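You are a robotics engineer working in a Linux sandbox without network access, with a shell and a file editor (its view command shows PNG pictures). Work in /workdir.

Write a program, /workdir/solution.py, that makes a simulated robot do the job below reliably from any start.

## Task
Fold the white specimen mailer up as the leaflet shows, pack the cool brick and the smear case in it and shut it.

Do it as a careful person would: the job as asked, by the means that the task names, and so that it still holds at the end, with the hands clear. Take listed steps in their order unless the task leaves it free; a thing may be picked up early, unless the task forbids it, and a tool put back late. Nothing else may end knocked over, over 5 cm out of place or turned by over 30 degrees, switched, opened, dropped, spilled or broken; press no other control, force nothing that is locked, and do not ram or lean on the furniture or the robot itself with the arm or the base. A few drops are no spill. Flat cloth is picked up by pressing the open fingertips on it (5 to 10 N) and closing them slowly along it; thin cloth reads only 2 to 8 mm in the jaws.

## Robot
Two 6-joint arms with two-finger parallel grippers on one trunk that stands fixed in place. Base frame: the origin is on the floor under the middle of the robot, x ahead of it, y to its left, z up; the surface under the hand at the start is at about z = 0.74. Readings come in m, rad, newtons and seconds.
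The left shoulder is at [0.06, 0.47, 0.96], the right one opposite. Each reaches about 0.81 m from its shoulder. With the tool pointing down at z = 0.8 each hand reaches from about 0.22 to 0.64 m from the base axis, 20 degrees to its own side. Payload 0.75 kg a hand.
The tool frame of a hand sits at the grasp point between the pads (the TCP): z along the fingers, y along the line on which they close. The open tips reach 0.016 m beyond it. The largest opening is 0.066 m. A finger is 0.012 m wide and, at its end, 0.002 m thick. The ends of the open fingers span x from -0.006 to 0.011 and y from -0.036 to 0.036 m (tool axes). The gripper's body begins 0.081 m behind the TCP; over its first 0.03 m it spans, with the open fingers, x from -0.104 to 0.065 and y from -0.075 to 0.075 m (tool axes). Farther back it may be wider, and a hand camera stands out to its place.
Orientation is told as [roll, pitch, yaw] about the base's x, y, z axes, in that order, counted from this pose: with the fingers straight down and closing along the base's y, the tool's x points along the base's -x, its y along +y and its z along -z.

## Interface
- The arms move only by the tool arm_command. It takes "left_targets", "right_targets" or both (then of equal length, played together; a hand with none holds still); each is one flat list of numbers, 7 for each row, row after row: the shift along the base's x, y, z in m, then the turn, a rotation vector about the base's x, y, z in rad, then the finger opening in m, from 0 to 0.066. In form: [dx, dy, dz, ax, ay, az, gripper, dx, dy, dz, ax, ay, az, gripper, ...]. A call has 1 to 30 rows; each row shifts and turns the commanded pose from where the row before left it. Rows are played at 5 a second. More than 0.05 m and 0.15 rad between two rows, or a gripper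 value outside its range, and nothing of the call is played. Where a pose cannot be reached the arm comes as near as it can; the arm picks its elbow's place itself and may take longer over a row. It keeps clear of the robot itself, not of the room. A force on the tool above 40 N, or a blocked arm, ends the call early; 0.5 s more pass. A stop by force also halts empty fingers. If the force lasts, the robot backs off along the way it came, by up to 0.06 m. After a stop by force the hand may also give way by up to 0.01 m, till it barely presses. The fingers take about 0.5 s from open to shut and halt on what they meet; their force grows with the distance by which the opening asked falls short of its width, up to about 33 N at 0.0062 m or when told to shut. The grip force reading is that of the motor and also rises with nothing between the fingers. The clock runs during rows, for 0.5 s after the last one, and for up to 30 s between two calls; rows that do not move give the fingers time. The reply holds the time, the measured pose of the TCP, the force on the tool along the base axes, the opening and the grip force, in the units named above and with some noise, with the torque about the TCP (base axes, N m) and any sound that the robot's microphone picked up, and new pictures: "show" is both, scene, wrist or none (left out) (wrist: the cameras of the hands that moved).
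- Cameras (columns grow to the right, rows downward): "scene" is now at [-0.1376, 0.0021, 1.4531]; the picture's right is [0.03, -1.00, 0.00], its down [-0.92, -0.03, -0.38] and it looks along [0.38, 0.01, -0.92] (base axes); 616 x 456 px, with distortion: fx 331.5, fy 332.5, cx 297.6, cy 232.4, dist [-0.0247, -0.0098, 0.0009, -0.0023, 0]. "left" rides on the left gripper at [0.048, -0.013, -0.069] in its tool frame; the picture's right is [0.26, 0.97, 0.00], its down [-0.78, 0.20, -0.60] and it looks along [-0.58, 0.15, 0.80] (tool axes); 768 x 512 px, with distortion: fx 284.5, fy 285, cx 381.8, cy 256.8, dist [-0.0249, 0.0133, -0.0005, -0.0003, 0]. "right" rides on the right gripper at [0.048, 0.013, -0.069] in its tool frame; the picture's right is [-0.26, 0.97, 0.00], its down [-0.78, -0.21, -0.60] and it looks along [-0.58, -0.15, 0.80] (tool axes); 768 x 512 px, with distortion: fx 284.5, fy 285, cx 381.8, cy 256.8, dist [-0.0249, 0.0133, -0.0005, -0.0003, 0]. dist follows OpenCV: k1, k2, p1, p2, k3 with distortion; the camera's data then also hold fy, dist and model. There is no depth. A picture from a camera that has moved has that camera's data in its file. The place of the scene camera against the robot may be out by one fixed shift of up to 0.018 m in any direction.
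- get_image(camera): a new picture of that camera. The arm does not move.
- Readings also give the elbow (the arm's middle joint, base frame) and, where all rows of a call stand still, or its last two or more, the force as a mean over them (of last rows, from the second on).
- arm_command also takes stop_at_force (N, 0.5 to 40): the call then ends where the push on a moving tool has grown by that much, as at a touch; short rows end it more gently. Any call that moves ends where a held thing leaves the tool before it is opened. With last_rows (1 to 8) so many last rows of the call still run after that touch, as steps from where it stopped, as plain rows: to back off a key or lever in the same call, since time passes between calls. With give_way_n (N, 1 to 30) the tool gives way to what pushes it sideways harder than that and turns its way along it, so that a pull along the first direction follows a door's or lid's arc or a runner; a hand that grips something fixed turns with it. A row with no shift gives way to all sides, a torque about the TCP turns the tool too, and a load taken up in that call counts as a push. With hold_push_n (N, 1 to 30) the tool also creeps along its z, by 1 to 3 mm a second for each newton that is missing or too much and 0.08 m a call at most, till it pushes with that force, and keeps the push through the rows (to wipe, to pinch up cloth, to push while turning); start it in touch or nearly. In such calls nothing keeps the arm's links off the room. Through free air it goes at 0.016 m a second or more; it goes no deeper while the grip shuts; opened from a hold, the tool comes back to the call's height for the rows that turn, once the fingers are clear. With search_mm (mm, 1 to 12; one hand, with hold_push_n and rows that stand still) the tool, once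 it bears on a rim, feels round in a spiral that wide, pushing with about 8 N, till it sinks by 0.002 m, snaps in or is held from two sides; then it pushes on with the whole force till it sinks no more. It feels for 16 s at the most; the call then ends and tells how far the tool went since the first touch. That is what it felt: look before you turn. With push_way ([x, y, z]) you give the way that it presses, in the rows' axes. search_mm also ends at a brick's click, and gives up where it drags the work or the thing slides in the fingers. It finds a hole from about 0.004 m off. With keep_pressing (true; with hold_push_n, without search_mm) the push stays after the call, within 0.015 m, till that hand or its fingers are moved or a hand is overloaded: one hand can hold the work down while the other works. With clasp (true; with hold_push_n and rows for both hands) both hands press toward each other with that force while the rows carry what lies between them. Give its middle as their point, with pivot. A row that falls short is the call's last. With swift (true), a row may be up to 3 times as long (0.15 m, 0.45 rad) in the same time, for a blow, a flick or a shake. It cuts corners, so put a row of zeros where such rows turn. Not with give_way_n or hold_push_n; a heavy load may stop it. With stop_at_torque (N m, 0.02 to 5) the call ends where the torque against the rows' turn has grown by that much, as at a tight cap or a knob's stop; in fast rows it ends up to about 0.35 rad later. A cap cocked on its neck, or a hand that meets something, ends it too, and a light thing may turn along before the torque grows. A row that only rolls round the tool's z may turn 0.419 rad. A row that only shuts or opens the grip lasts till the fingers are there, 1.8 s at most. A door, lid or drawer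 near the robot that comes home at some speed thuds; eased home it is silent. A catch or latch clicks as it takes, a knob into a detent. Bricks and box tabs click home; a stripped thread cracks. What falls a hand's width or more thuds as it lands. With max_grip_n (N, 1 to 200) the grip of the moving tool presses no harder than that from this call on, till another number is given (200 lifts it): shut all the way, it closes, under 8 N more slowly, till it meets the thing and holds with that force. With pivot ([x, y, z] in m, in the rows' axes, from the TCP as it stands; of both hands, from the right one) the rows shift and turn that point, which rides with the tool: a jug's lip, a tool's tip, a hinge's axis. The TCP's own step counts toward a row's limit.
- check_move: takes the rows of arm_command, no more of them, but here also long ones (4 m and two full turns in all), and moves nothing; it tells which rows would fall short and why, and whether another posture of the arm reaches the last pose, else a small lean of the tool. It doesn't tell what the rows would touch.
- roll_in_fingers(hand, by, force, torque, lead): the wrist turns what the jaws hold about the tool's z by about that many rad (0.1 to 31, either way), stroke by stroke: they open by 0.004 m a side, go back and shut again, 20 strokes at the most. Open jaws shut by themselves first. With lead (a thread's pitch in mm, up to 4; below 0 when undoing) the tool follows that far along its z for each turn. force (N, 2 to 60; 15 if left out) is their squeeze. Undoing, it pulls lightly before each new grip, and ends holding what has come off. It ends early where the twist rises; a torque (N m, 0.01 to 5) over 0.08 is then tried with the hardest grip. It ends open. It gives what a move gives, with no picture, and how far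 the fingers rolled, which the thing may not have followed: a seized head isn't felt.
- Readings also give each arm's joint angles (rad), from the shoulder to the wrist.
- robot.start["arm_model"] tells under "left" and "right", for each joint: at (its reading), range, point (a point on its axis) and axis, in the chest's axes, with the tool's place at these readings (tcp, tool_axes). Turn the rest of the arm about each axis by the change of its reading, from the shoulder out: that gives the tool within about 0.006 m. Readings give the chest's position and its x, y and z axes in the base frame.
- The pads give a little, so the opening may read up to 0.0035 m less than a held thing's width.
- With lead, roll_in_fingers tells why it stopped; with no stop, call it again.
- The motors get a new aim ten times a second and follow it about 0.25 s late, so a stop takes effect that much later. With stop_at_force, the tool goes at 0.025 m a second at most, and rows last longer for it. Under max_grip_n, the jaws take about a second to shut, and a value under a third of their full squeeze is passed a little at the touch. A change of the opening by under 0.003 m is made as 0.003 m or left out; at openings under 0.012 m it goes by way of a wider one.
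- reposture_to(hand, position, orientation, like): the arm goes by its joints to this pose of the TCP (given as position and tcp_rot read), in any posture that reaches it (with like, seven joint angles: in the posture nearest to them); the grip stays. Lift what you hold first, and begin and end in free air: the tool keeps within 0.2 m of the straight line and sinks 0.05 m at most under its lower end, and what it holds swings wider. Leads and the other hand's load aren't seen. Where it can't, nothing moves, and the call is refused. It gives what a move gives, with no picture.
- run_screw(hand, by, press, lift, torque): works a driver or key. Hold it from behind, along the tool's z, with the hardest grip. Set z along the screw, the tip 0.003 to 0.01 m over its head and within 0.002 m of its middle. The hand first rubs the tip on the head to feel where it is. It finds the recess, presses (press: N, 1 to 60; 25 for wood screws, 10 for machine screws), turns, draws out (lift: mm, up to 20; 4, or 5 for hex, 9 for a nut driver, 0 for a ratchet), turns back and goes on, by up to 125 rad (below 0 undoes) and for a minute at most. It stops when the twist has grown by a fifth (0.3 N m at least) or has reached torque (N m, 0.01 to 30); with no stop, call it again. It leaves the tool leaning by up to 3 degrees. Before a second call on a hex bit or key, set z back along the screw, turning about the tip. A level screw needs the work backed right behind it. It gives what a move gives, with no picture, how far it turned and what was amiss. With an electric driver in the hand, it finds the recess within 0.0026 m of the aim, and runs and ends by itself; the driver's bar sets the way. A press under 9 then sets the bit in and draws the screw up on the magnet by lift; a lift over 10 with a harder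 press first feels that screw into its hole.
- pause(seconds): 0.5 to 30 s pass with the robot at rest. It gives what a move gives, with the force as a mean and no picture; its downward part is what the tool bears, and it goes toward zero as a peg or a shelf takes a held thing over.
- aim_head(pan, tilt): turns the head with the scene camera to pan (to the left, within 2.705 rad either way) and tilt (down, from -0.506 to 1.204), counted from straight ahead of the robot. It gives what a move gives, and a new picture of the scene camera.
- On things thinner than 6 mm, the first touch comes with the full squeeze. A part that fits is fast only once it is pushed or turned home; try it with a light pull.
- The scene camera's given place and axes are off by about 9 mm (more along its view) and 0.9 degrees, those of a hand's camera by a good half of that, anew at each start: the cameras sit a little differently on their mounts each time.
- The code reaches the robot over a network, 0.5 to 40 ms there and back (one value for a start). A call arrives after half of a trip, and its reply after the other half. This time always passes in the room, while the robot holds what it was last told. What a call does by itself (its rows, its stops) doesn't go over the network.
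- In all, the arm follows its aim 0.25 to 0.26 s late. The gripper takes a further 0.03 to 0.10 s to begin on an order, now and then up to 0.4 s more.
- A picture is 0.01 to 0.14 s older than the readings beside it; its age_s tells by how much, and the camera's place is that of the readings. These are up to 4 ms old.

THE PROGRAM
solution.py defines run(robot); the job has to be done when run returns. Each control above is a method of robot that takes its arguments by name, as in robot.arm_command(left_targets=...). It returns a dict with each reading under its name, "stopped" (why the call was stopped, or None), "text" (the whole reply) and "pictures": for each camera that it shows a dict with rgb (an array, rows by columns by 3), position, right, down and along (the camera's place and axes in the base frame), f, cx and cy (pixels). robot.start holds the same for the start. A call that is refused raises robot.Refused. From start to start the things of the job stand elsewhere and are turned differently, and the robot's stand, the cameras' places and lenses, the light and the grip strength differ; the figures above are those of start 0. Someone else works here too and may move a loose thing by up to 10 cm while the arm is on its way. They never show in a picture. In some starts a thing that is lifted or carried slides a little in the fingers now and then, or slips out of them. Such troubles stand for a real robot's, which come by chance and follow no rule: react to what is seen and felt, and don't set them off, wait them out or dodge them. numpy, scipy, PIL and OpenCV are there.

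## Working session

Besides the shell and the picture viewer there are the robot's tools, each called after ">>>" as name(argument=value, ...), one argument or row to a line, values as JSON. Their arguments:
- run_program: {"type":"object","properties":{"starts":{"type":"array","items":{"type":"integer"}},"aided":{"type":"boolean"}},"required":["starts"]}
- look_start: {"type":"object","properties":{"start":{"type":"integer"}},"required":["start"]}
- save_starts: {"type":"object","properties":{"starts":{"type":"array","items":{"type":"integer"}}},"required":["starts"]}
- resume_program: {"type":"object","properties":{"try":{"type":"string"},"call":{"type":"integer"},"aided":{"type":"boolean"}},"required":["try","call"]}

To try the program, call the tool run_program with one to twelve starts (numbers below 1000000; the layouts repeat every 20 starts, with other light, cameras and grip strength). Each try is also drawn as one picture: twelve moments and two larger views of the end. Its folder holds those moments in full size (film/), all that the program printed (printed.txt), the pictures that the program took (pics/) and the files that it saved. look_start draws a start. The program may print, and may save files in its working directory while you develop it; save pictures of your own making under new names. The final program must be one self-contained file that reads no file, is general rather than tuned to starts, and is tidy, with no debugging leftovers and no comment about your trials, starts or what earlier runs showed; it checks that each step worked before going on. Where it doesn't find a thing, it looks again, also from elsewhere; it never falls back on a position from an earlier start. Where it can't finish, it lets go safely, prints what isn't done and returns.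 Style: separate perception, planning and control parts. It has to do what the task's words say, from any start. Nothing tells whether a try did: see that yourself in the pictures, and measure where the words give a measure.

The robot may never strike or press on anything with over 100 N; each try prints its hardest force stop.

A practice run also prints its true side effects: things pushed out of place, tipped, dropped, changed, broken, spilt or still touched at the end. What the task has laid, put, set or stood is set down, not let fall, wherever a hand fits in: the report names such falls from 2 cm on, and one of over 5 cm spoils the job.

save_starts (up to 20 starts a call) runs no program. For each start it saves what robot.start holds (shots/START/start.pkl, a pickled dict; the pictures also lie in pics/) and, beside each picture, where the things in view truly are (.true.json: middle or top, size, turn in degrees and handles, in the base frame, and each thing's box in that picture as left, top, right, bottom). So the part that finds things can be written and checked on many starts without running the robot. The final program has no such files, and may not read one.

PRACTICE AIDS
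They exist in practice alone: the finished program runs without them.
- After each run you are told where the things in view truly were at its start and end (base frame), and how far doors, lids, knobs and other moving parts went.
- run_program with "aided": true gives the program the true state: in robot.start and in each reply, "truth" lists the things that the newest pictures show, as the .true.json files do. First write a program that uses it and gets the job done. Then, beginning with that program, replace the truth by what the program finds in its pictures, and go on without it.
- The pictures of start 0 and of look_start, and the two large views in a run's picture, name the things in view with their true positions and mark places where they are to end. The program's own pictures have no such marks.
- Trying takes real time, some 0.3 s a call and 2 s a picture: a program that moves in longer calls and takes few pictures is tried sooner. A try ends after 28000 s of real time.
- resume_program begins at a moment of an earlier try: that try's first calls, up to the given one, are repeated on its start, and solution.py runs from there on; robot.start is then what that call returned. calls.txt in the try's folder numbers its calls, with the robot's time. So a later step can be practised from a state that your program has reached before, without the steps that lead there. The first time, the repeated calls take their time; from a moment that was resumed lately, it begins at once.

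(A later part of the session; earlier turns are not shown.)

```bash
cd /workdir && cat src/g_job.py
```

```text
# ======================================================================================
# The job
# ======================================================================================

EARS = tuple(f"{side} {wall} ear" for side in HANDS for wall in ("back", "front"))
FOLDING_HALF_WIDTH = 0.31


class Job(Folder):
    """The steps in the leaflet's order; each is attempted till the pictures show that it is done."""

    def note(self, *args):
        pass

    def achieve(self, aim, attempt, done, creases=(), tries=5):
        """`attempt` and `done` are told how many attempts have gone before."""
        for number in range(tries):
            if done(number):
                return
            try:
                attempt(number)
            except Setback as setback:
                print(f"Setback while trying to {aim}: {setback}")
                self.withdraw()
            if creases:
                self.inspect(*creases)
        if not done(tries):
            raise Unfinished(aim)

    def bend(self, aim, attempt, least, creases):
        """Gets creases to their least angles; each new attempt bends further, and is let off with a little less."""
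        self.achieve(aim, lambda number: attempt(3 * min(number, 2)),
                     lambda number: all(self.angles[crease] > angle - max(number - 1, 0) for crease, angle in least.items()),
                     {*least, *creases})

    def prepare(self):
        self.achieve("find the mailer", lambda _: self.survey(), lambda _: self.mailer is not None)
        for item in self.items:
            self.achieve(f"find the {item.name}", lambda _: self.find(item), lambda _: item.pose is not None)
        for item in self.items:
            self.achieve(f"set the {item.name} aside", lambda _: self.set_aside(item),
                         lambda _: item.pose is not None and np.abs(item.points()[:, 1]).min() > FOLDING_HALF_WIDTH, tries=8)

    def walls(self):
        self.achieve("crease the back wall", lambda _: self.crease_back(), lambda _: self.angles["back"] > 28,
                     ("back", "lid"), tries=10)
        self.bend("crease the front wall", lambda _: self.crease_front(), {"front": 20}, WALLS)
        self.bend("fold the back wall up", self.fold_back, {"back": 82}, WALLS)
        self.bend("fold the front wall up", self.fold_front, {"front": 84}, WALLS + EARS)

    def ears(self):
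        for hand in HANDS:
            self.bend(f"fold the {hand} ears in", lambda further: self.fold_ears(hand, further),
                      {f"{hand} back ear": 84, f"{hand} front ear": 84}, WALLS)
        self.bend("stand the walls upright", self.square_walls, {"front": 85, "back": 82}, WALLS)

    def side(self, hand):
        outer, inner = f"{hand} outer", f"{hand} inner"

        def end_is_raised(_):
            return (panel_poses(self.angles)[inner] @ (0, SIDE[hand] * INNER_END, 0))[2] > 7 * MM or self.angles[outer] > 25

        self.achieve(f"lift the {hand} flap", lambda _: self.pry_flap(hand), end_is_raised, (outer, inner))
        self.bend(f"raise the {hand} wall", lambda _: self.raise_flap(hand), {outer: 25}, [inner])
        self.achieve(f"latch the {hand} wall", lambda _: self.close_side(hand), lambda _: self.is_latched(hand),
                     (*WALLS, outer, inner), tries=9)
        self.angles.update(flap_angles(hand, 90, 88, 92))

    def packing(self):
        for item in self.items:
            self.achieve(f"pack the {item.name}", lambda _: self.pack(item), lambda _: self.is_packed(item), WALLS, tries=8)

    def closing(self):
        self.bend("fold the tuck flap", self.fold_tuck, {"tuck": 52}, ["lid"])
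        for hand in ("right", "left"):
            self.bend(f"fold the {hand} wing in", lambda further: self.fold_wing(hand, further), {f"{hand} wing": 86}, ["lid"])
        self.achieve("shut the lid", lambda _: self.shut_lid(), lambda _: self.angles["back"] + self.angles["lid"] > 174,
                     (*WALLS, "tuck"))

    def work(self):
        self.prepare()
        self.walls()
        self.ears()
        self.side("right")
        self.side("left")
        self.packing()
        self.closing()

    def clear_hands(self):
        """Puts down what is still carried and takes the hands away from the work."""
        self.withdraw()
        for item in filter(None, map(self.load, HANDS)):
            with suppress(Setback):
                self.set_aside(item)
        with suppress(Setback):
            self.park()


def run(robot):
    job = Job(Rig(robot))
    try:
        job.work()
        print("The mailer is folded, packed and shut.")
    except Unfinished as aim:
        print(f"Not done: could not {aim}, nor what comes after it.")
    job.clear_hands()
```

```bash
cd /workdir && cat src/f_fold.py | sed -n 1,300p
```

```text
# ======================================================================================
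# The folds
# ======================================================================================

PRYING_PLACE = (0.305, 0.02, np.radians(-15))
FOLDING_PLACE = (0.405, 0.0, 0.0)
CLOSING_PLACE = (0.39, 0.0, 0.0)
WALLS = ("front", "back", "lid")


class Folder(Workbench):
    """One attempt at each fold. Card keeps about 0.6 of a bend, so all creases are bent far beyond square."""

    presses = 0    # on the side wall that was last rolled in

    # ---- moving the mailer ----

    def inspect(self, *creases):
        """Stands back and measures; again if the mailer is found far from where it was thought to be."""
        for _ in range(3):
            expected = self.mailer.pose
            try:
                self.stand_back(*HANDS)
            except Setback:
                self.withdraw()
                with suppress(Setback):
                    self.park()
                    self.stand_back(*HANDS)
            with suppress(Setback):
                self.measure(*creases)
                if self.mailer.pose.near(expected, 0.04, 0.25):
                    return
        raise Unfinished("keep the mailer in view")

    def bring_to(self, place, distance=9 * MM, angle=0.06):
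        goal = table_pose(*place, self.mailer.pose.p[2])
        for _ in range(4):
            if self.mailer.pose.near(goal, distance, angle):
                return
            if self.angles["left outer"] < 10:
                self.drag(goal)
            else:
                self.carry(goal)
            self.inspect()

    def drag(self, goal):
        """Drags the mailer with a fingertip of each hand."""
        start = self.mailer.pose
        spots = {hand: easiest(self.room(hand, but=self.mailer), [start, goal], dragging_poses(hand, self.angles), 0.0)
                 for hand in HANDS}
        if None in spots.values():
            raise Setback("the mailer lies out of reach")
        for hand in HANDS:
            self.move(hand, (start @ spots[hand]).shifted(mm(0, 0, 25)), 0.0)
        self.confirm_place()
        rises = self.land({hand: start @ spots[hand] for hand in HANDS}, 7)
        spots = {hand: spot.shifted((0, 0, rises[hand])) for hand, spot in spots.items()}
        pulls = {hand: 3 * unit((goal @ spot).p - (start @ spot).p) for hand, spot in spots.items()}
        self.rig.follow({hand: [start.toward(goal, share) @ spots[hand] for share in (0.02, 0.33, 0.66, 1, 1)] for hand in HANDS},
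                        step=5 * MM, pushes={hand: [pulls[hand] + (0, 0, -7)] * 4 + [(0, 0, -4)] for hand in HANDS})
        self.mailer.pose = goal
        self.lift_off(*HANDS)

    def carry(self, goal):
        """Slides the mailer by its finished right wall."""
        grip = self.pinch_wall("right")
        self.rig.follow({"right": [self.mailer.pose.toward(goal, share) @ grip for share in (0.5, 1)]}, step=4 * MM)
        self.mailer.pose = goal
        self.let_go_wall("right")

    # ---- front and back walls ----

    def crease_back(self):
        """Gets the lid off the table, then bends the back wall up by the lid's right wing.

        The lid is measured while the base is held down: a slightly creased blank can rock over onto its lid.
        """
        self.bring_to(PRYING_PLACE)
        self.hold("left", -8, 10, attitude(-5, 22, 90), force=11)
        for _ in range(6):
            self.stand_back("right")
            self.measure("back", "lid")
            if (panel_poses(self.angles)["right wing"] @ mm(170, -136, 0))[2] > 9 * MM:
                break
            self.pry_lid()
        else:
            raise Setback("the lid stays on the table")
        self.scoop_wing()
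        self.lead("right", [wing_pinch(back, 6, twist) for back, twist in ((45, 10), (55, 25), (65, 30), (78, 30))], 6)
        self.angles.update(back=40, lid=6)
        self.wait(8)
        self.lead("right", [wing_pinch(60, 6, 10), wing_pinch(45, 6)], 6)
        self.leave_wing()
        self.lift_off("left")

    def pry_lid(self):
        """Buckles the lid up by pushing on the rim of its right wing, so that the wing stays off the table."""
        R, spot, outward = attitude(8, -22, 70), mm(211, -108, 0), rot_z(-0.34)[:, 0]
        corner = lowest_corner(R, OPEN, (1, 0, 0))

        def rim(back):
            return panel_poses({"back": back, "lid": min(0.8 * back, 10 + 0.2 * back)})["lid"] @ spot

        beside = placed(spot + 6 * MM * outward, R, corner)
        self.move("right", self.mailer.pose @ beside.shifted(mm(0, 0, 30)), OPEN)
        rise = self.land({"right": self.mailer.pose @ beside}, 3)["right"]

        def follow_rim(knots, step, weight=0):
            self.lead_braced("right", [placed(rim(back) + (0, 0, rise), R, corner) for back, _ in knots], step,
                             [force * unit(mm(56.5, -40, 0) - rim(back)) - (0, 0, weight) for back, force in knots])

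        follow_rim([(0, 8)] * 2, 2, 3.5)
        follow_rim([(3, 8), (6, 8), (10, 8), (15, 7), (20, 6), (26, 5), (32, 4), (38, 3)], 6)
        self.note("pried")
        self.wait(4)
        follow_rim([(30, 1), (22, 0), (14, 0)], 8)
        self.slide("right", *(mm((0, 0, 0), (22, -8, 0), (25, -45, 0)) @ self.mailer.pose.R.T))
        self.angles.update(back=10, lid=2)

    def scoop_wing(self):
        """Scoops the raised wing up with the lower finger and pinches it."""
        def tip(v, z):
            return placed(mm(178, v, z), attitude(0, -58, 0), mm(3.5, -33, 16.5))

        self.move("right", self.mailer.pose @ tip(-175, 25), OPEN)
        self.lead("right", [tip(-165, 9), tip(-150, 4.5)], 5, free=True)
        self.lead("right", [tip(-123, 4.5)], 5)
        scoop = [(5, 12, 5, 17, 25, 66), (12, 15, 8, 20, 15, 66), (20, 18, 10, 25, 8, 66), (26, 18, 10, 30, 0, 26),
                 (32, 16, 8, 30, 0, 8)]
        self.lead("right", [wing_pinch(back, lid, 0, wing, 0, depth, ramp, width * MM)
                            for back, lid, wing, depth, ramp, width in scoop], 5, openings=[row[-1] * MM for row in scoop])
        self.pinch("right")

    def reach_wing(self):
        """Brings the open right hand beside the lid's right wing; gives the pose that has the wing between the jaws."""
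        back, lid = self.angles["back"], self.angles["lid"]
        around = wing_pinch(back, lid, ramp=np.interp(back + lid, (45, 65), (25, 0)), opening=0.0)
        self.move("right", self.mailer.pose @ around.shifted(mm(0, -55, 0)), 0.06)
        return around

    def pinch_wing(self, around):
        back, lid = self.angles["back"], self.angles["lid"]
        self.lead("right", [around], 8, free=True)
        self.lead("right", [wing_pinch(max(back, 52), lid, opening=0.0)], 6, openings=[0.012])
        self.pinch("right")

    def leave_wing(self):
        self.rig.grip({"right": 0.062})
        self.slide("right", *(mm((0, -45, 0), (-30, -70, 40)) @ self.mailer.pose.R.T))

    def hold_flap(self, harder):
        self.hold("left", 0, 175, attitude(0, 28, 90), OPEN, 17 + harder / 2)

    def crease_front(self):
        """Holds the front wall on the table and tips the rest of the mailer up, which creases that wall."""
        self.bring_to(FOLDING_PLACE)
        around = self.reach_wing()
        self.hold("left", -78, -20, attitude(-22, 10, -90))
        self.pinch_wing(around)
        self.lead("right", [wing_pinch(44, 6, twist, front=front)
                            for front, twist in ((10, 5), (20, 5), (35, 10), (45, 10), (53, 12), (63, 12))], 8)
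        self.note("tipped")
        self.wait(12)
        self.lead("right", [wing_pinch(44, 6, front=front) for front in (55, 45, 35)], 8)
        self.lift_off("left")
        self.angles["front"] = 38
        self.move("left", rpy_pose((0.30, 0.30, 0.98), 0, 0, -1.2))
        self.lead("right", [wing_pinch(back, 6, front=front) for front, back in ((25, 44), (12, 46), (0, 49))], 8)
        self.angles.update(front=32, back=42)
        self.leave_wing()

    def press_home(self, hand, pose, push):
        """Presses till the hand has sunk to the pose, since card gives way slowly, and lets the crease take."""
        for harder in np.arange(1.0, 2.3, 0.12):
            self.lead(hand, [pose], 2, [harder * np.array(push)])
            self.wait(1.5)
            if self.trail(hand)[2] < 1.5 * MM:
                break
        self.note("home", harder)
        self.lead(hand, [pose], 2, [0.6 * harder * np.array(push)])
        self.wait(8)

    def fold_back(self, further):
        """Presses the back wall far over with the upright lid."""
        self.bring_to(FOLDING_PLACE)
        around = self.reach_wing()
        self.hold_flap(further)
        self.pinch_wing(around)
        self.lead("right", [wing_pinch(*row) for row in ((70, 6, 5), (100, 6, 16), (120, -2, 28))
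                            if row[0] > min(self.angles["back"], 110)], 7)
        self.check_pinch("right")
        self.angles.update({"back": 87, "lid": -25, "left back ear": -18, "right back ear": -18})
        knots = [(127, -17, 20, 12), (134, -35, 10, 9), (141, -50, 5, 7)]
        self.lead("right", [wing_pinch(*row[:3]) for row in knots], 3, [(0, 0, -row[3]) for row in knots])
        self.press_home("right", wing_pinch(156 + further / 2, -55, 11 + further / 2), (0, 0, -8))
        self.lead("right", [wing_pinch(*row) for row in ((135, -47), (110, -38))], 8)
        self.leave_wing()
        self.lift_off("left")

    def fold_front(self, further):
        """Pushes the front wall far over."""
        self.bring_to(FOLDING_PLACE)
        self.hold_flap(further)
        start = self.angles["front"]
        first = front_push(start, -16, 0.056)
        self.move("right", self.mailer.pose @ first.shifted(mm(-8, 0, 25)), 0.056)
        self.lead("right", [first.shifted(mm(-8, 0, 0)), first.shifted(mm(-2, 0, 0))], 6, free=True)
        knots = [(angle, -18, 0.056, 4, angle) for angle in (36, 50, 65, 80, 95) if angle > start]
        knots += [(110, -22, 0.05, 4, 115), (125, -25, 0.04, 5, 135), (138, -28, 0.035, 8, 152)]
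        self.lead("right", [front_push(*row[:3]) for row in knots], 5,
                  [force * rot_y(np.radians(way))[:, 2] for *_, force, way in knots], [row[2] for row in knots])
        self.angles.update({"front": 88, "left front ear": -13, "right front ear": -13})
        self.press_home("right", front_push(150 + further, -28, 0.035), (2.6, 0, -9.7))
        self.lead("right", [front_push(*row, 0.035) for row in ((125, -25), (110, -22), (95, -20), (75, -20))], 10)
        self.slide("right", mm(0, 0, 40))
        self.lift_off("left")

    def square_walls(self, further):
        """Nudges the walls upright again: folding the ears in leaves them leaning out."""
        self.bring_to(FOLDING_PLACE, 13 * MM, 0.08)
        self.hold_flap(further)
        if self.angles["front"] < 87:
            first = front_push(self.angles["front"] - 5, -12, 0.05)
            self.move("right", self.mailer.pose @ first.shifted(mm(-5, 0, 25)), 0.05)
            self.lead("right", [first.shifted(mm(-5, 0, 0))], 6, free=True)
            self.lead("right", [front_push(93 + further, -12, 0.05)], 3, [(1.5, 0, 0)])
            self.lead("right", [first, first.shifted(mm(0, 0, 30))], 8, free=True)
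            self.angles["front"] = 89
        if self.angles["back"] < 87:
            lid = self.angles["lid"]
            self.lead("right", [self.reach_wing()], 8, free=True)
            self.lead("right", [wing_pinch(94 + further, lid + 12, opening=0.06)], 4)
            self.lead("right", [wing_pinch(90, lid, opening=0.0)], 8, free=True)
            self.angles["back"] = 88
            self.leave_wing()
        self.lift_off("left")

    # ---- ears ----

    # Where the fingertip touches an ear, and rows of: the ear's angle, the hand's lean toward u and outward, its yaw.
    EAR_SWEEPS = {
        "back": ((78, 139), [(-38, 12, 54, 90), (-10, 3, 48, 90), (25, -6, 42, 90), (50, -14, 26, 85), (75, -24, 12, 80),
                             (100, -31, 5, 85), (130, -33, 3, 90), (156, -33, 3, 90)]),
        "front": ((-80, 140), [(-38, 2, 45, 90), (30, 0, 45, 90), (70, 0, 38, 90), (100, 0, 22, 90), (130, 0, 8, 90),
                               (159, 0, 3, 90)]),
    }

    def fold_ears(self, hand, further):
        self.bring_to(FOLDING_PLACE)
        other, s = OTHER[hand], -SIDE[hand]
        self.hold(other, 0, 120 * s, attitude(0, 28 * s, 90 * s), OPEN, 16)
        for wall in ("back", "front"):
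            if self.angles[f"{hand} {wall} ear"] < 85:
                self.fold_ear(hand, wall, further)
        self.lift_off(other)

    def fold_ear(self, hand, wall, further):
        """Sweeps an ear far in with a fingertip."""
        s, ear = SIDE[hand], f"{hand} {wall} ear"
        (u, v), knots = self.EAR_SWEEPS[wall]

        def touch(angle, lean_u, lean_v, yaw):
            return against({**self.angles, wall: 87, ear: angle}, ear, (u, s * v), attitude(lean_u, s * lean_v, -s * yaw))

        deepest, *last = knots[-1]
        path = [touch(*row) for row in between(knots, 3)[:-1] if row[0] > self.angles[ear] - 36]
        self.move(hand, self.mailer.pose @ path[0] @ Pose(mm(0, 0, -40)), 0.0)
        self.lead(hand, path[:1], 8, free=True)
        self.lead(hand, path[1:] + [touch(deepest + further, *last)], 5)
        self.angles[ear] = 90
        self.wait(10)
        self.lead(hand, [touch(135, *last), touch(110, *last), touch(110, *last) @ Pose(mm(0, 0, -50))], 10, free=True)

    # ---- side walls ----

    def hold_base(self, hand):
        self.bring_to(FOLDING_PLACE, 13 * MM, 0.08)
        s = SIDE[hand]
        self.hold(hand, -16, 37 * s, attitude(0, 19 * s, 90 * s))

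    def pry_flap(self, hand):
        """Buckles a side flap up by pushing on its end, so that the end stays off the table."""
        s, inner = SIDE[hand], f"{hand} inner"
        out, R = np.array([0, s, 0.0]), attitude(0, 18 * s, 0)

        def rim(outer, rest):
            return under_edge(flap_angles(hand, outer, rest / 2, rest / 2), inner, (0, s * 220.4), R, 0.04, out)

        def push(outer, rest):
            return 7 * unit(s * mm(0, 98, 0) - rim(outer, rest) @ lowest_corner(R, 0.04, out))

        self.hold_base(OTHER[hand])
        beside = self.mailer.pose @ rim(0, 0).shifted(7 * MM * out)
        self.move(hand, beside.shifted(mm(0, 0, 20)), 0.04)
        level = (0, 0, self.land({hand: beside}, 3)[hand])
        self.lead_braced(hand, [rim(0, 0).shifted(level)] * 3, 2, [(0, -7 * s, -2)])
        arc = ((2, 3), (4, 9), (6, 16), (5, 24), (3, 32), (1, 40), (0, 48))
        self.lead_braced(hand, [rim(*row).shifted(level) for row in arc], 3, [push(*row) for row in arc])
```

```bash
cd /workdir && cat src/f_fold.py | sed -n 300,570p
```

```text
        self.lead_braced(hand, [rim(*row).shifted(level) for row in arc], 3, [push(*row) for row in arc])
        self.angles.update(flap_angles(hand, 0, 8, 10))
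        self.wait(3)
        self.note("pried")
        self.lead_braced(hand, [rim(*arc[-1])] * 2, 6, [(0, 0, 0)])
        self.slide(hand, self.mailer.pose.R @ (0.03 * out))
        self.lift_off(OTHER[hand])

    def raise_flap(self, hand):
        """Slips a finger under the flap's end and lifts the outer wall up against the ears."""
        s, inner = SIDE[hand], f"{hand} inner"
        out, R = np.array([0, s, 0.0]), attitude(0, 42 * s, 0)

        def tip(v, z):
            return placed(mm(0, s * v, z), R, lowest_corner(R, 0.04, out))

        def touch(*angles):
            return against(flap_angles(hand, *angles), inner, (-5, s * 208), R, 0.04, out)

        self.hold_base(OTHER[hand])
        self.move(hand, self.mailer.pose @ tip(240, 25), 0.04)
        self.lead(hand, [tip(231, 9), tip(228, 4)], 4, free=True)
        self.lead(hand, [tip(205, 4)], 3, [-2 * out])
        self.lead(hand, [touch(*row) for row in ((5, 18, 6), (20, 20, 8), (40, 21, 9), (55, 21, 9), (70, 21, 9), (85, 21, 9),
                                                 (90, 26, 12), (90, 36, 15))], 7)
        self.angles.update(flap_angles(hand, 48, 14, 16))
        self.wait(5)
        self.lead(hand, [touch(*row) for row in ((85, 24, 7), (60, 22, 5), (35, 18, 3))], 12, free=True)
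        self.draw_back(hand, 0.03)
        self.lift_off(OTHER[hand])

    def is_rolled(self, hand):
        return self.angles[f"{hand} outer"] > 82 and (self.has_clicked() or self.angles[f"{hand} inner"] > 85)

    def is_latched(self, hand):
        return self.is_rolled(hand) and self.presses > (0 if self.has_clicked() else 2)

    def close_side(self, hand):
        """Rolls a side flap in; once it is in, latches it."""
        if self.is_rolled(hand):
            return self.latch_flap(hand)
        self.presses = 0
        self.rig.sounds.clear()
        if self.angles["front"] < 85 or self.angles["back"] < 83:
            self.square_walls(0)
            self.inspect(*WALLS)
        self.hold_base(OTHER[hand])
        self.roll_flap(hand)
        self.hook_flap(hand)

    def roll_flap(self, hand):
        """Rolls the inner wall over and down with one finger while the other backs the outer wall.

        On the way the finger presses the wall's narrow top square, which would else lift the tabs off their slots.
        """
        s, outer, inner = SIDE[hand], f"{hand} outer", f"{hand} inner"
        inward = np.array([0, -s, 0.0])

        def touch(*row):
            R = attitude(-18, s * row[3], 0)
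            return against(flap_angles(hand, *row[:3]), inner, (-12, s * 208), R, 0.056, inward)

        def astride(v, z, outside, lean=0):
            R = attitude(np.interp(lean, (10, 25), (-18, -10)), s * lean, 0)
            opening = (outside - v) * MM / np.cos(np.radians(lean))
            return placed(mm(-12, s * v, z), R, lowest_corner(R, opening, inward)), opening

        def roll(knots):
            poses, openings = zip(*[astride(*row[:4]) for row in knots])
            self.lead(hand, poses, 2, [push * inward - (0, 0, weight) for *_, weight, push in knots], openings)

        if self.angles[inner] < 40:
            path = [touch(*row) for row in ((35, 18, 3, 15), (60, 24, 8, 15), (88, 25, 9, 15), (90, 38, 15, 15),
                                            (90, 55, 15, 15), (90, 70, 15, 15))]
            self.move(hand, self.mailer.pose @ path[0].shifted(mm(0, 0, 25)), 0.056)
            self.lead(hand, path[:1], 8, free=True)
            self.lead(hand, path[1:], 6)
            self.note("level")
        else:
            pose, opening = astride(50, 64, 101, 18)
            pose = panel_poses({outer: 90})[outer].inverse() @ pose
            walls = [panel_poses({outer: angle})[outer] for angle in np.linspace(min(self.angles[outer], 80) - 8, 90, 5)]
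            self.move(hand, self.mailer.pose @ walls[0] @ pose @ Pose(mm(0, 0, -45)), opening)
            self.lead(hand, [walls[0] @ pose], 6)
            self.note("astride")
            self.lead(hand, [wall @ pose for wall in walls], 4, [0.6 * k * wall.R[:, 2] for k, wall in enumerate(walls)])
            self.note("upright")
        roll([(48, 63, 100.6, 15, 1, 0), (66, 63, 100, 38, 2, 1), (80, 61, 100, 60, 3, 3), (80, 56, 100, 60, 10, 3),
              (80, 54, 104, 60, 16, 2)])
        self.angles.update(flap_angles(hand, 52, 45, 55))
        self.wait(5)
        self.note("squared")
        roll([(80, 52, 102, 54, 12, 1), (79, 44, 101, 35, 8, 1), (79, 32, 101, 22, 4, 0)])
        self.wait(3)
        self.note("half")
        roll([(77, 18, 101, 10, 2, 0), (76, 14, 101, 0, 2, 0), (87, 12, 100, 0, 0, 0)])
        self.angles.update(flap_angles(hand, 90, 81, 99))
        self.note("down")

    def has_clicked(self):
        return self.rig.sounds.count("click") >= 2

    def hook_flap(self, hand):
        """Grips the double wall and rocks the hand inward, which shears the inner wall's tabs down into their slots."""
        self.lead(hand, [wall_grip(hand, 33)], 6, openings=[0.016], free=True)
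        self.rig.grip({hand: 0.0}, max_grip_n=20)
        self.note("gripped")
        self.lift_off(OTHER[hand])
        self.stand_back(OTHER[hand])
        for _ in range(4):
            self.rig.grip({hand: 0.0}, max_grip_n=30)
            self.lead(hand, [wall_grip(hand, 33, rock) for rock in (0, 12, 24)], 2, [(0, 0, -10)])
            self.note("rocked")
            self.relax(hand)
            if self.has_clicked():
                break
            self.rig.grip({hand: self.rig.arms[hand].width + 5 * MM})
            self.lead(hand, [wall_grip(hand, 33)], 4, openings=[0.014], free=True)
        self.rig.grip({hand: 0.03}, max_grip_n=200)
        self.lead(hand, [wall_grip(hand, 45), wall_grip(hand, 85)], 10, openings=[0.036], free=True)

    def latch_flap(self, hand):
        """Presses on the inner wall's top till both tabs have clicked."""
        self.bear_on_wall(hand, 0, 80, 62)
        self.presses += 1
        for force in (14, 17, 20, 23, 26):
            self.note("pressed")
            if self.rig.arms[hand].force[2] > 27 or (force > 20 and self.has_clicked()):
                break
            self.rig.follow({hand: [self.rig.goal(hand)] * 3}, pushes={hand: np.outer((2, 1, 0), (0, 0, 1)) - (0, 0, force)})
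        self.leave_wall(hand)

    # ---- packing ----

    def set_aside(self, item):
        """Moves an item out of the room that the folding needs."""
        self.pick(item)
        hand = item.hand
        others = [other.pose.p for other in self.items if other.pose is not None]
        spots = [table_pose(x, 0.44 * SIDE[hand], turn, self.mailer.pose.p[2])
                 for x in (0.36, 0.30, 0.44, 0.50) for turn in np.radians(np.arange(0, 360, 30))]
        spot = max((spot for spot in spots if all(np.linalg.norm(spot.p - p) > 0.11 for p in others)),
                   key=lambda spot: min(0.4, *(ease(hand, (spot @ item.grip).shifted((0, 0, z))) for z in (0, 0.08)))
                   - 0.02 * (spot @ item.grip).gap(self.rig.tool(hand))[1] - abs(spot.p[0] - 0.36))
        self.slide(hand, mm(0, 0, 35))
        self.move(hand, (spot @ item.grip).shifted(mm(0, 0, 30)))
        self.set_down(item, spot)

    def pack(self, item):
        """Lays an item in the middle of the mailer, on what is in there already, with its length from side to side."""
        self.pick(item)
        hand = item.hand
        self.slide(hand, mm(0, 0, 85))
        self.check_load(hand, item)
        self.stand_back(OTHER[hand])
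        self.measure()
        u, v, level = -MM, 0.0, CARD
        for below in filter(self.is_packed, self.items):
            u, v = np.clip((self.mailer.pose.inverse() @ below.pose.p)[:2], mm(-7, -20), mm(5, 20))
            level += below.size[2]
        spot = max((table_pose(u, v, turn, level) for turn in (-np.pi / 2, np.pi / 2)),
                   key=lambda spot: -SIDE[hand] * (spot @ item.grip).R[1, 2])
        tool = spot @ item.grip
        self.approach(hand, tool.shifted(mm(-8, 0, 85)), None)
        self.check_load(hand, item)
        self.lead(hand, [tool.shifted(mm(-4, 0, 45)), tool.shifted(mm(0, 0, 18))], 8, free=True)
        self.set_down(item, self.mailer.pose @ spot)

    def is_packed(self, item):
        return item.pose is not None and (np.abs(self.mailer.pose.inverse() @ item.pose.p)[:2] < mm(42, 62)).all()

    # ---- the lid ----

    def turn_flap(self, hand, name, grip, deepest, rest):
        """Pinches a flap of the lid with the hand at `grip` (in the flat blank) and turns it about its crease."""
        def pinch(angle):
            return panel_poses({**self.angles, name: angle})[name] @ grip

        start, away = max(self.angles[name], 22), Pose(mm(0, 0, -55))
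        self.move(hand, self.mailer.pose @ pinch(start) @ away, 0.06)
        self.lead(hand, [pinch(start)], 8, free=True)
        self.pinch(hand)
        self.lead(hand, [pinch(angle) for angle in np.linspace(start, deepest, 9)[1:]], 8)
        self.angles[name] = rest
        self.wait(6)
        self.lead(hand, [pinch(angle) for angle in np.linspace(deepest, rest, 4)[1:]], 10)
        self.rig.grip({hand: 0.03})
        self.lead(hand, [pinch(rest) @ away], 10, free=True)

    def hold_wall(self, hand):
        self.bring_to(CLOSING_PLACE, 11 * MM)
        self.lead(hand, [self.pinch_wall(hand)], 2, [(0, 0, -8)])

    def fold_tuck(self, further):
        self.hold_wall("left")
        grip = placed(mm(243, -50, 1.4), rot_z(np.radians(24)) @ attitude(0, -90, 180))
        self.turn_flap("right", "tuck", grip, 115 + further, 66)
        self.let_go_wall("left")

    def fold_wing(self, hand, further):
        """Turns a wing in, then squeezes it far over toward the lid."""
        s, wing = SIDE[hand], f"{hand} wing"
        self.hold_wall(OTHER[hand])
        R = attitude(0, 90 * s, 0)
        if self.angles[wing] < 50:
            self.turn_flap(hand, wing, placed(mm(162, s * 111, 1.4), rot_z(np.radians(-35 * s)) @ R), 104, 58)
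        lid = panel_poses(self.angles)["lid"]

        def pad(v, z, opening):
            return lid @ placed(mm(178, s * v, z), R, TIP + (0, np.sign(R[2, 1]) * opening * MM / 2, 0))

        def go(knots, step, free=False):
            self.lead(hand, [pad(*row) for row in knots], step, openings=[row[2] * MM for row in knots], free=free)

        squeezed = 2 + 49.4 * np.sin(np.radians(157 + further))
        self.move(hand, self.mailer.pose @ pad(150, 26, 60), 0.06)
        go([(125, 26, 60)], 8, True)
        go([(105, 28, 60), (92, 34, 60), (78, 36, 56), (50, 33, 45), (36, 31, 38)], 5)
        go([(36, squeezed, squeezed)], 3)
        self.angles[wing] = 91
        self.wait(6)
        go([(36, 45, 48), (45, 61, 66), (45, 61, 66), (150, 61, 66)], 8, True)
        self.let_go_wall(OTHER[hand])

    def shut_lid(self):
        """Pulls the lid down with one finger while the other turns the tuck flap in behind the front wall."""
        def hand_attitude(lid, tilt):
            return rot_y(np.radians(-tilt)) @ attitude(0, np.interp(lid, (0, 50), (35, 6)), -90)

        def pull(lid, tilt, opening=OPEN):
            return against({**self.angles, "lid": lid}, "lid", (212, 0), hand_attitude(lid, tilt), opening, (1, 0, 0))

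        def astride(lid, tuck, depth):
            poses = panel_poses({**self.angles, "lid": lid, "tuck": tuck})
            behind, before = poses["lid"] @ mm(210, 0, 0), poses["tuck"] @ mm(TUCK_U / MM + depth, 0, 0)
            across = behind - before
            R, opening = hand_attitude(lid, np.degrees(np.arctan2(across[2], across[0]))), np.linalg.norm(across)
            return placed(before, R, lowest_corner(R, opening, (-1, 0, 0))), opening

        self.bring_to(CLOSING_PLACE, 11 * MM)
        self.bear_on_wall("right", -5, 90.5, 75)
        start = self.angles["lid"]
        first = pull(start - 10, 0)
        self.move("left", self.mailer.pose @ first @ Pose(mm(0, 0, -70)), OPEN)
        self.lead("left", [first], 8, free=True)
        self.angles["back"] = 89
        if start < 68:
            arc = [lid for lid in (0, 15, 30, 45) if lid > start] + [54]
            self.lead("left", [pull(lid, 0) for lid in arc], 6, [-2.3 * rot_y(np.radians(-lid))[:, 0] for lid in arc])
            self.angles["lid"] = 40
            self.note("pulled")
            poses, openings = zip(*[astride(54, *row) for row in ((66, 34), (85, 36), (100, 36), (116, 36))])
            self.lead("left", poses, 4, [(-1, 0, -2), (1, 0, -3), (1.5, 0, -3), (1.8, 0, -3)], openings)
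            self.note("turned")
            push = self.insist("left")
            self.note("insisted", push)
            poses, openings = zip(*[astride(*row) for row in ((62, 114, 33), (70, 104, 27), (76, 94, 20))])
            self.lead("left", poses, 3, [push * (0.7, 0.7, 1), (0.5, 0, -2.5), (0, 0, -2)], openings)
            self.note("entered")
        self.lead("left", [pull(78, 20, 0.06), pull(82, 10, 0.06)], 5, [(0, 0, -1.5)], [0.06])
        push = self.insist("left") * (1, 1, 0)
        self.note("low", push)
        self.angles.update(lid=90, tuck=88)
        self.lead("left", [pull(91, 5, 0.06)] * 2, 4, [push - (0, 0, 4), push - (0, 0, 10)])
        self.leave_wall("right")
        self.wait(3)
        self.lift_off("left")
```

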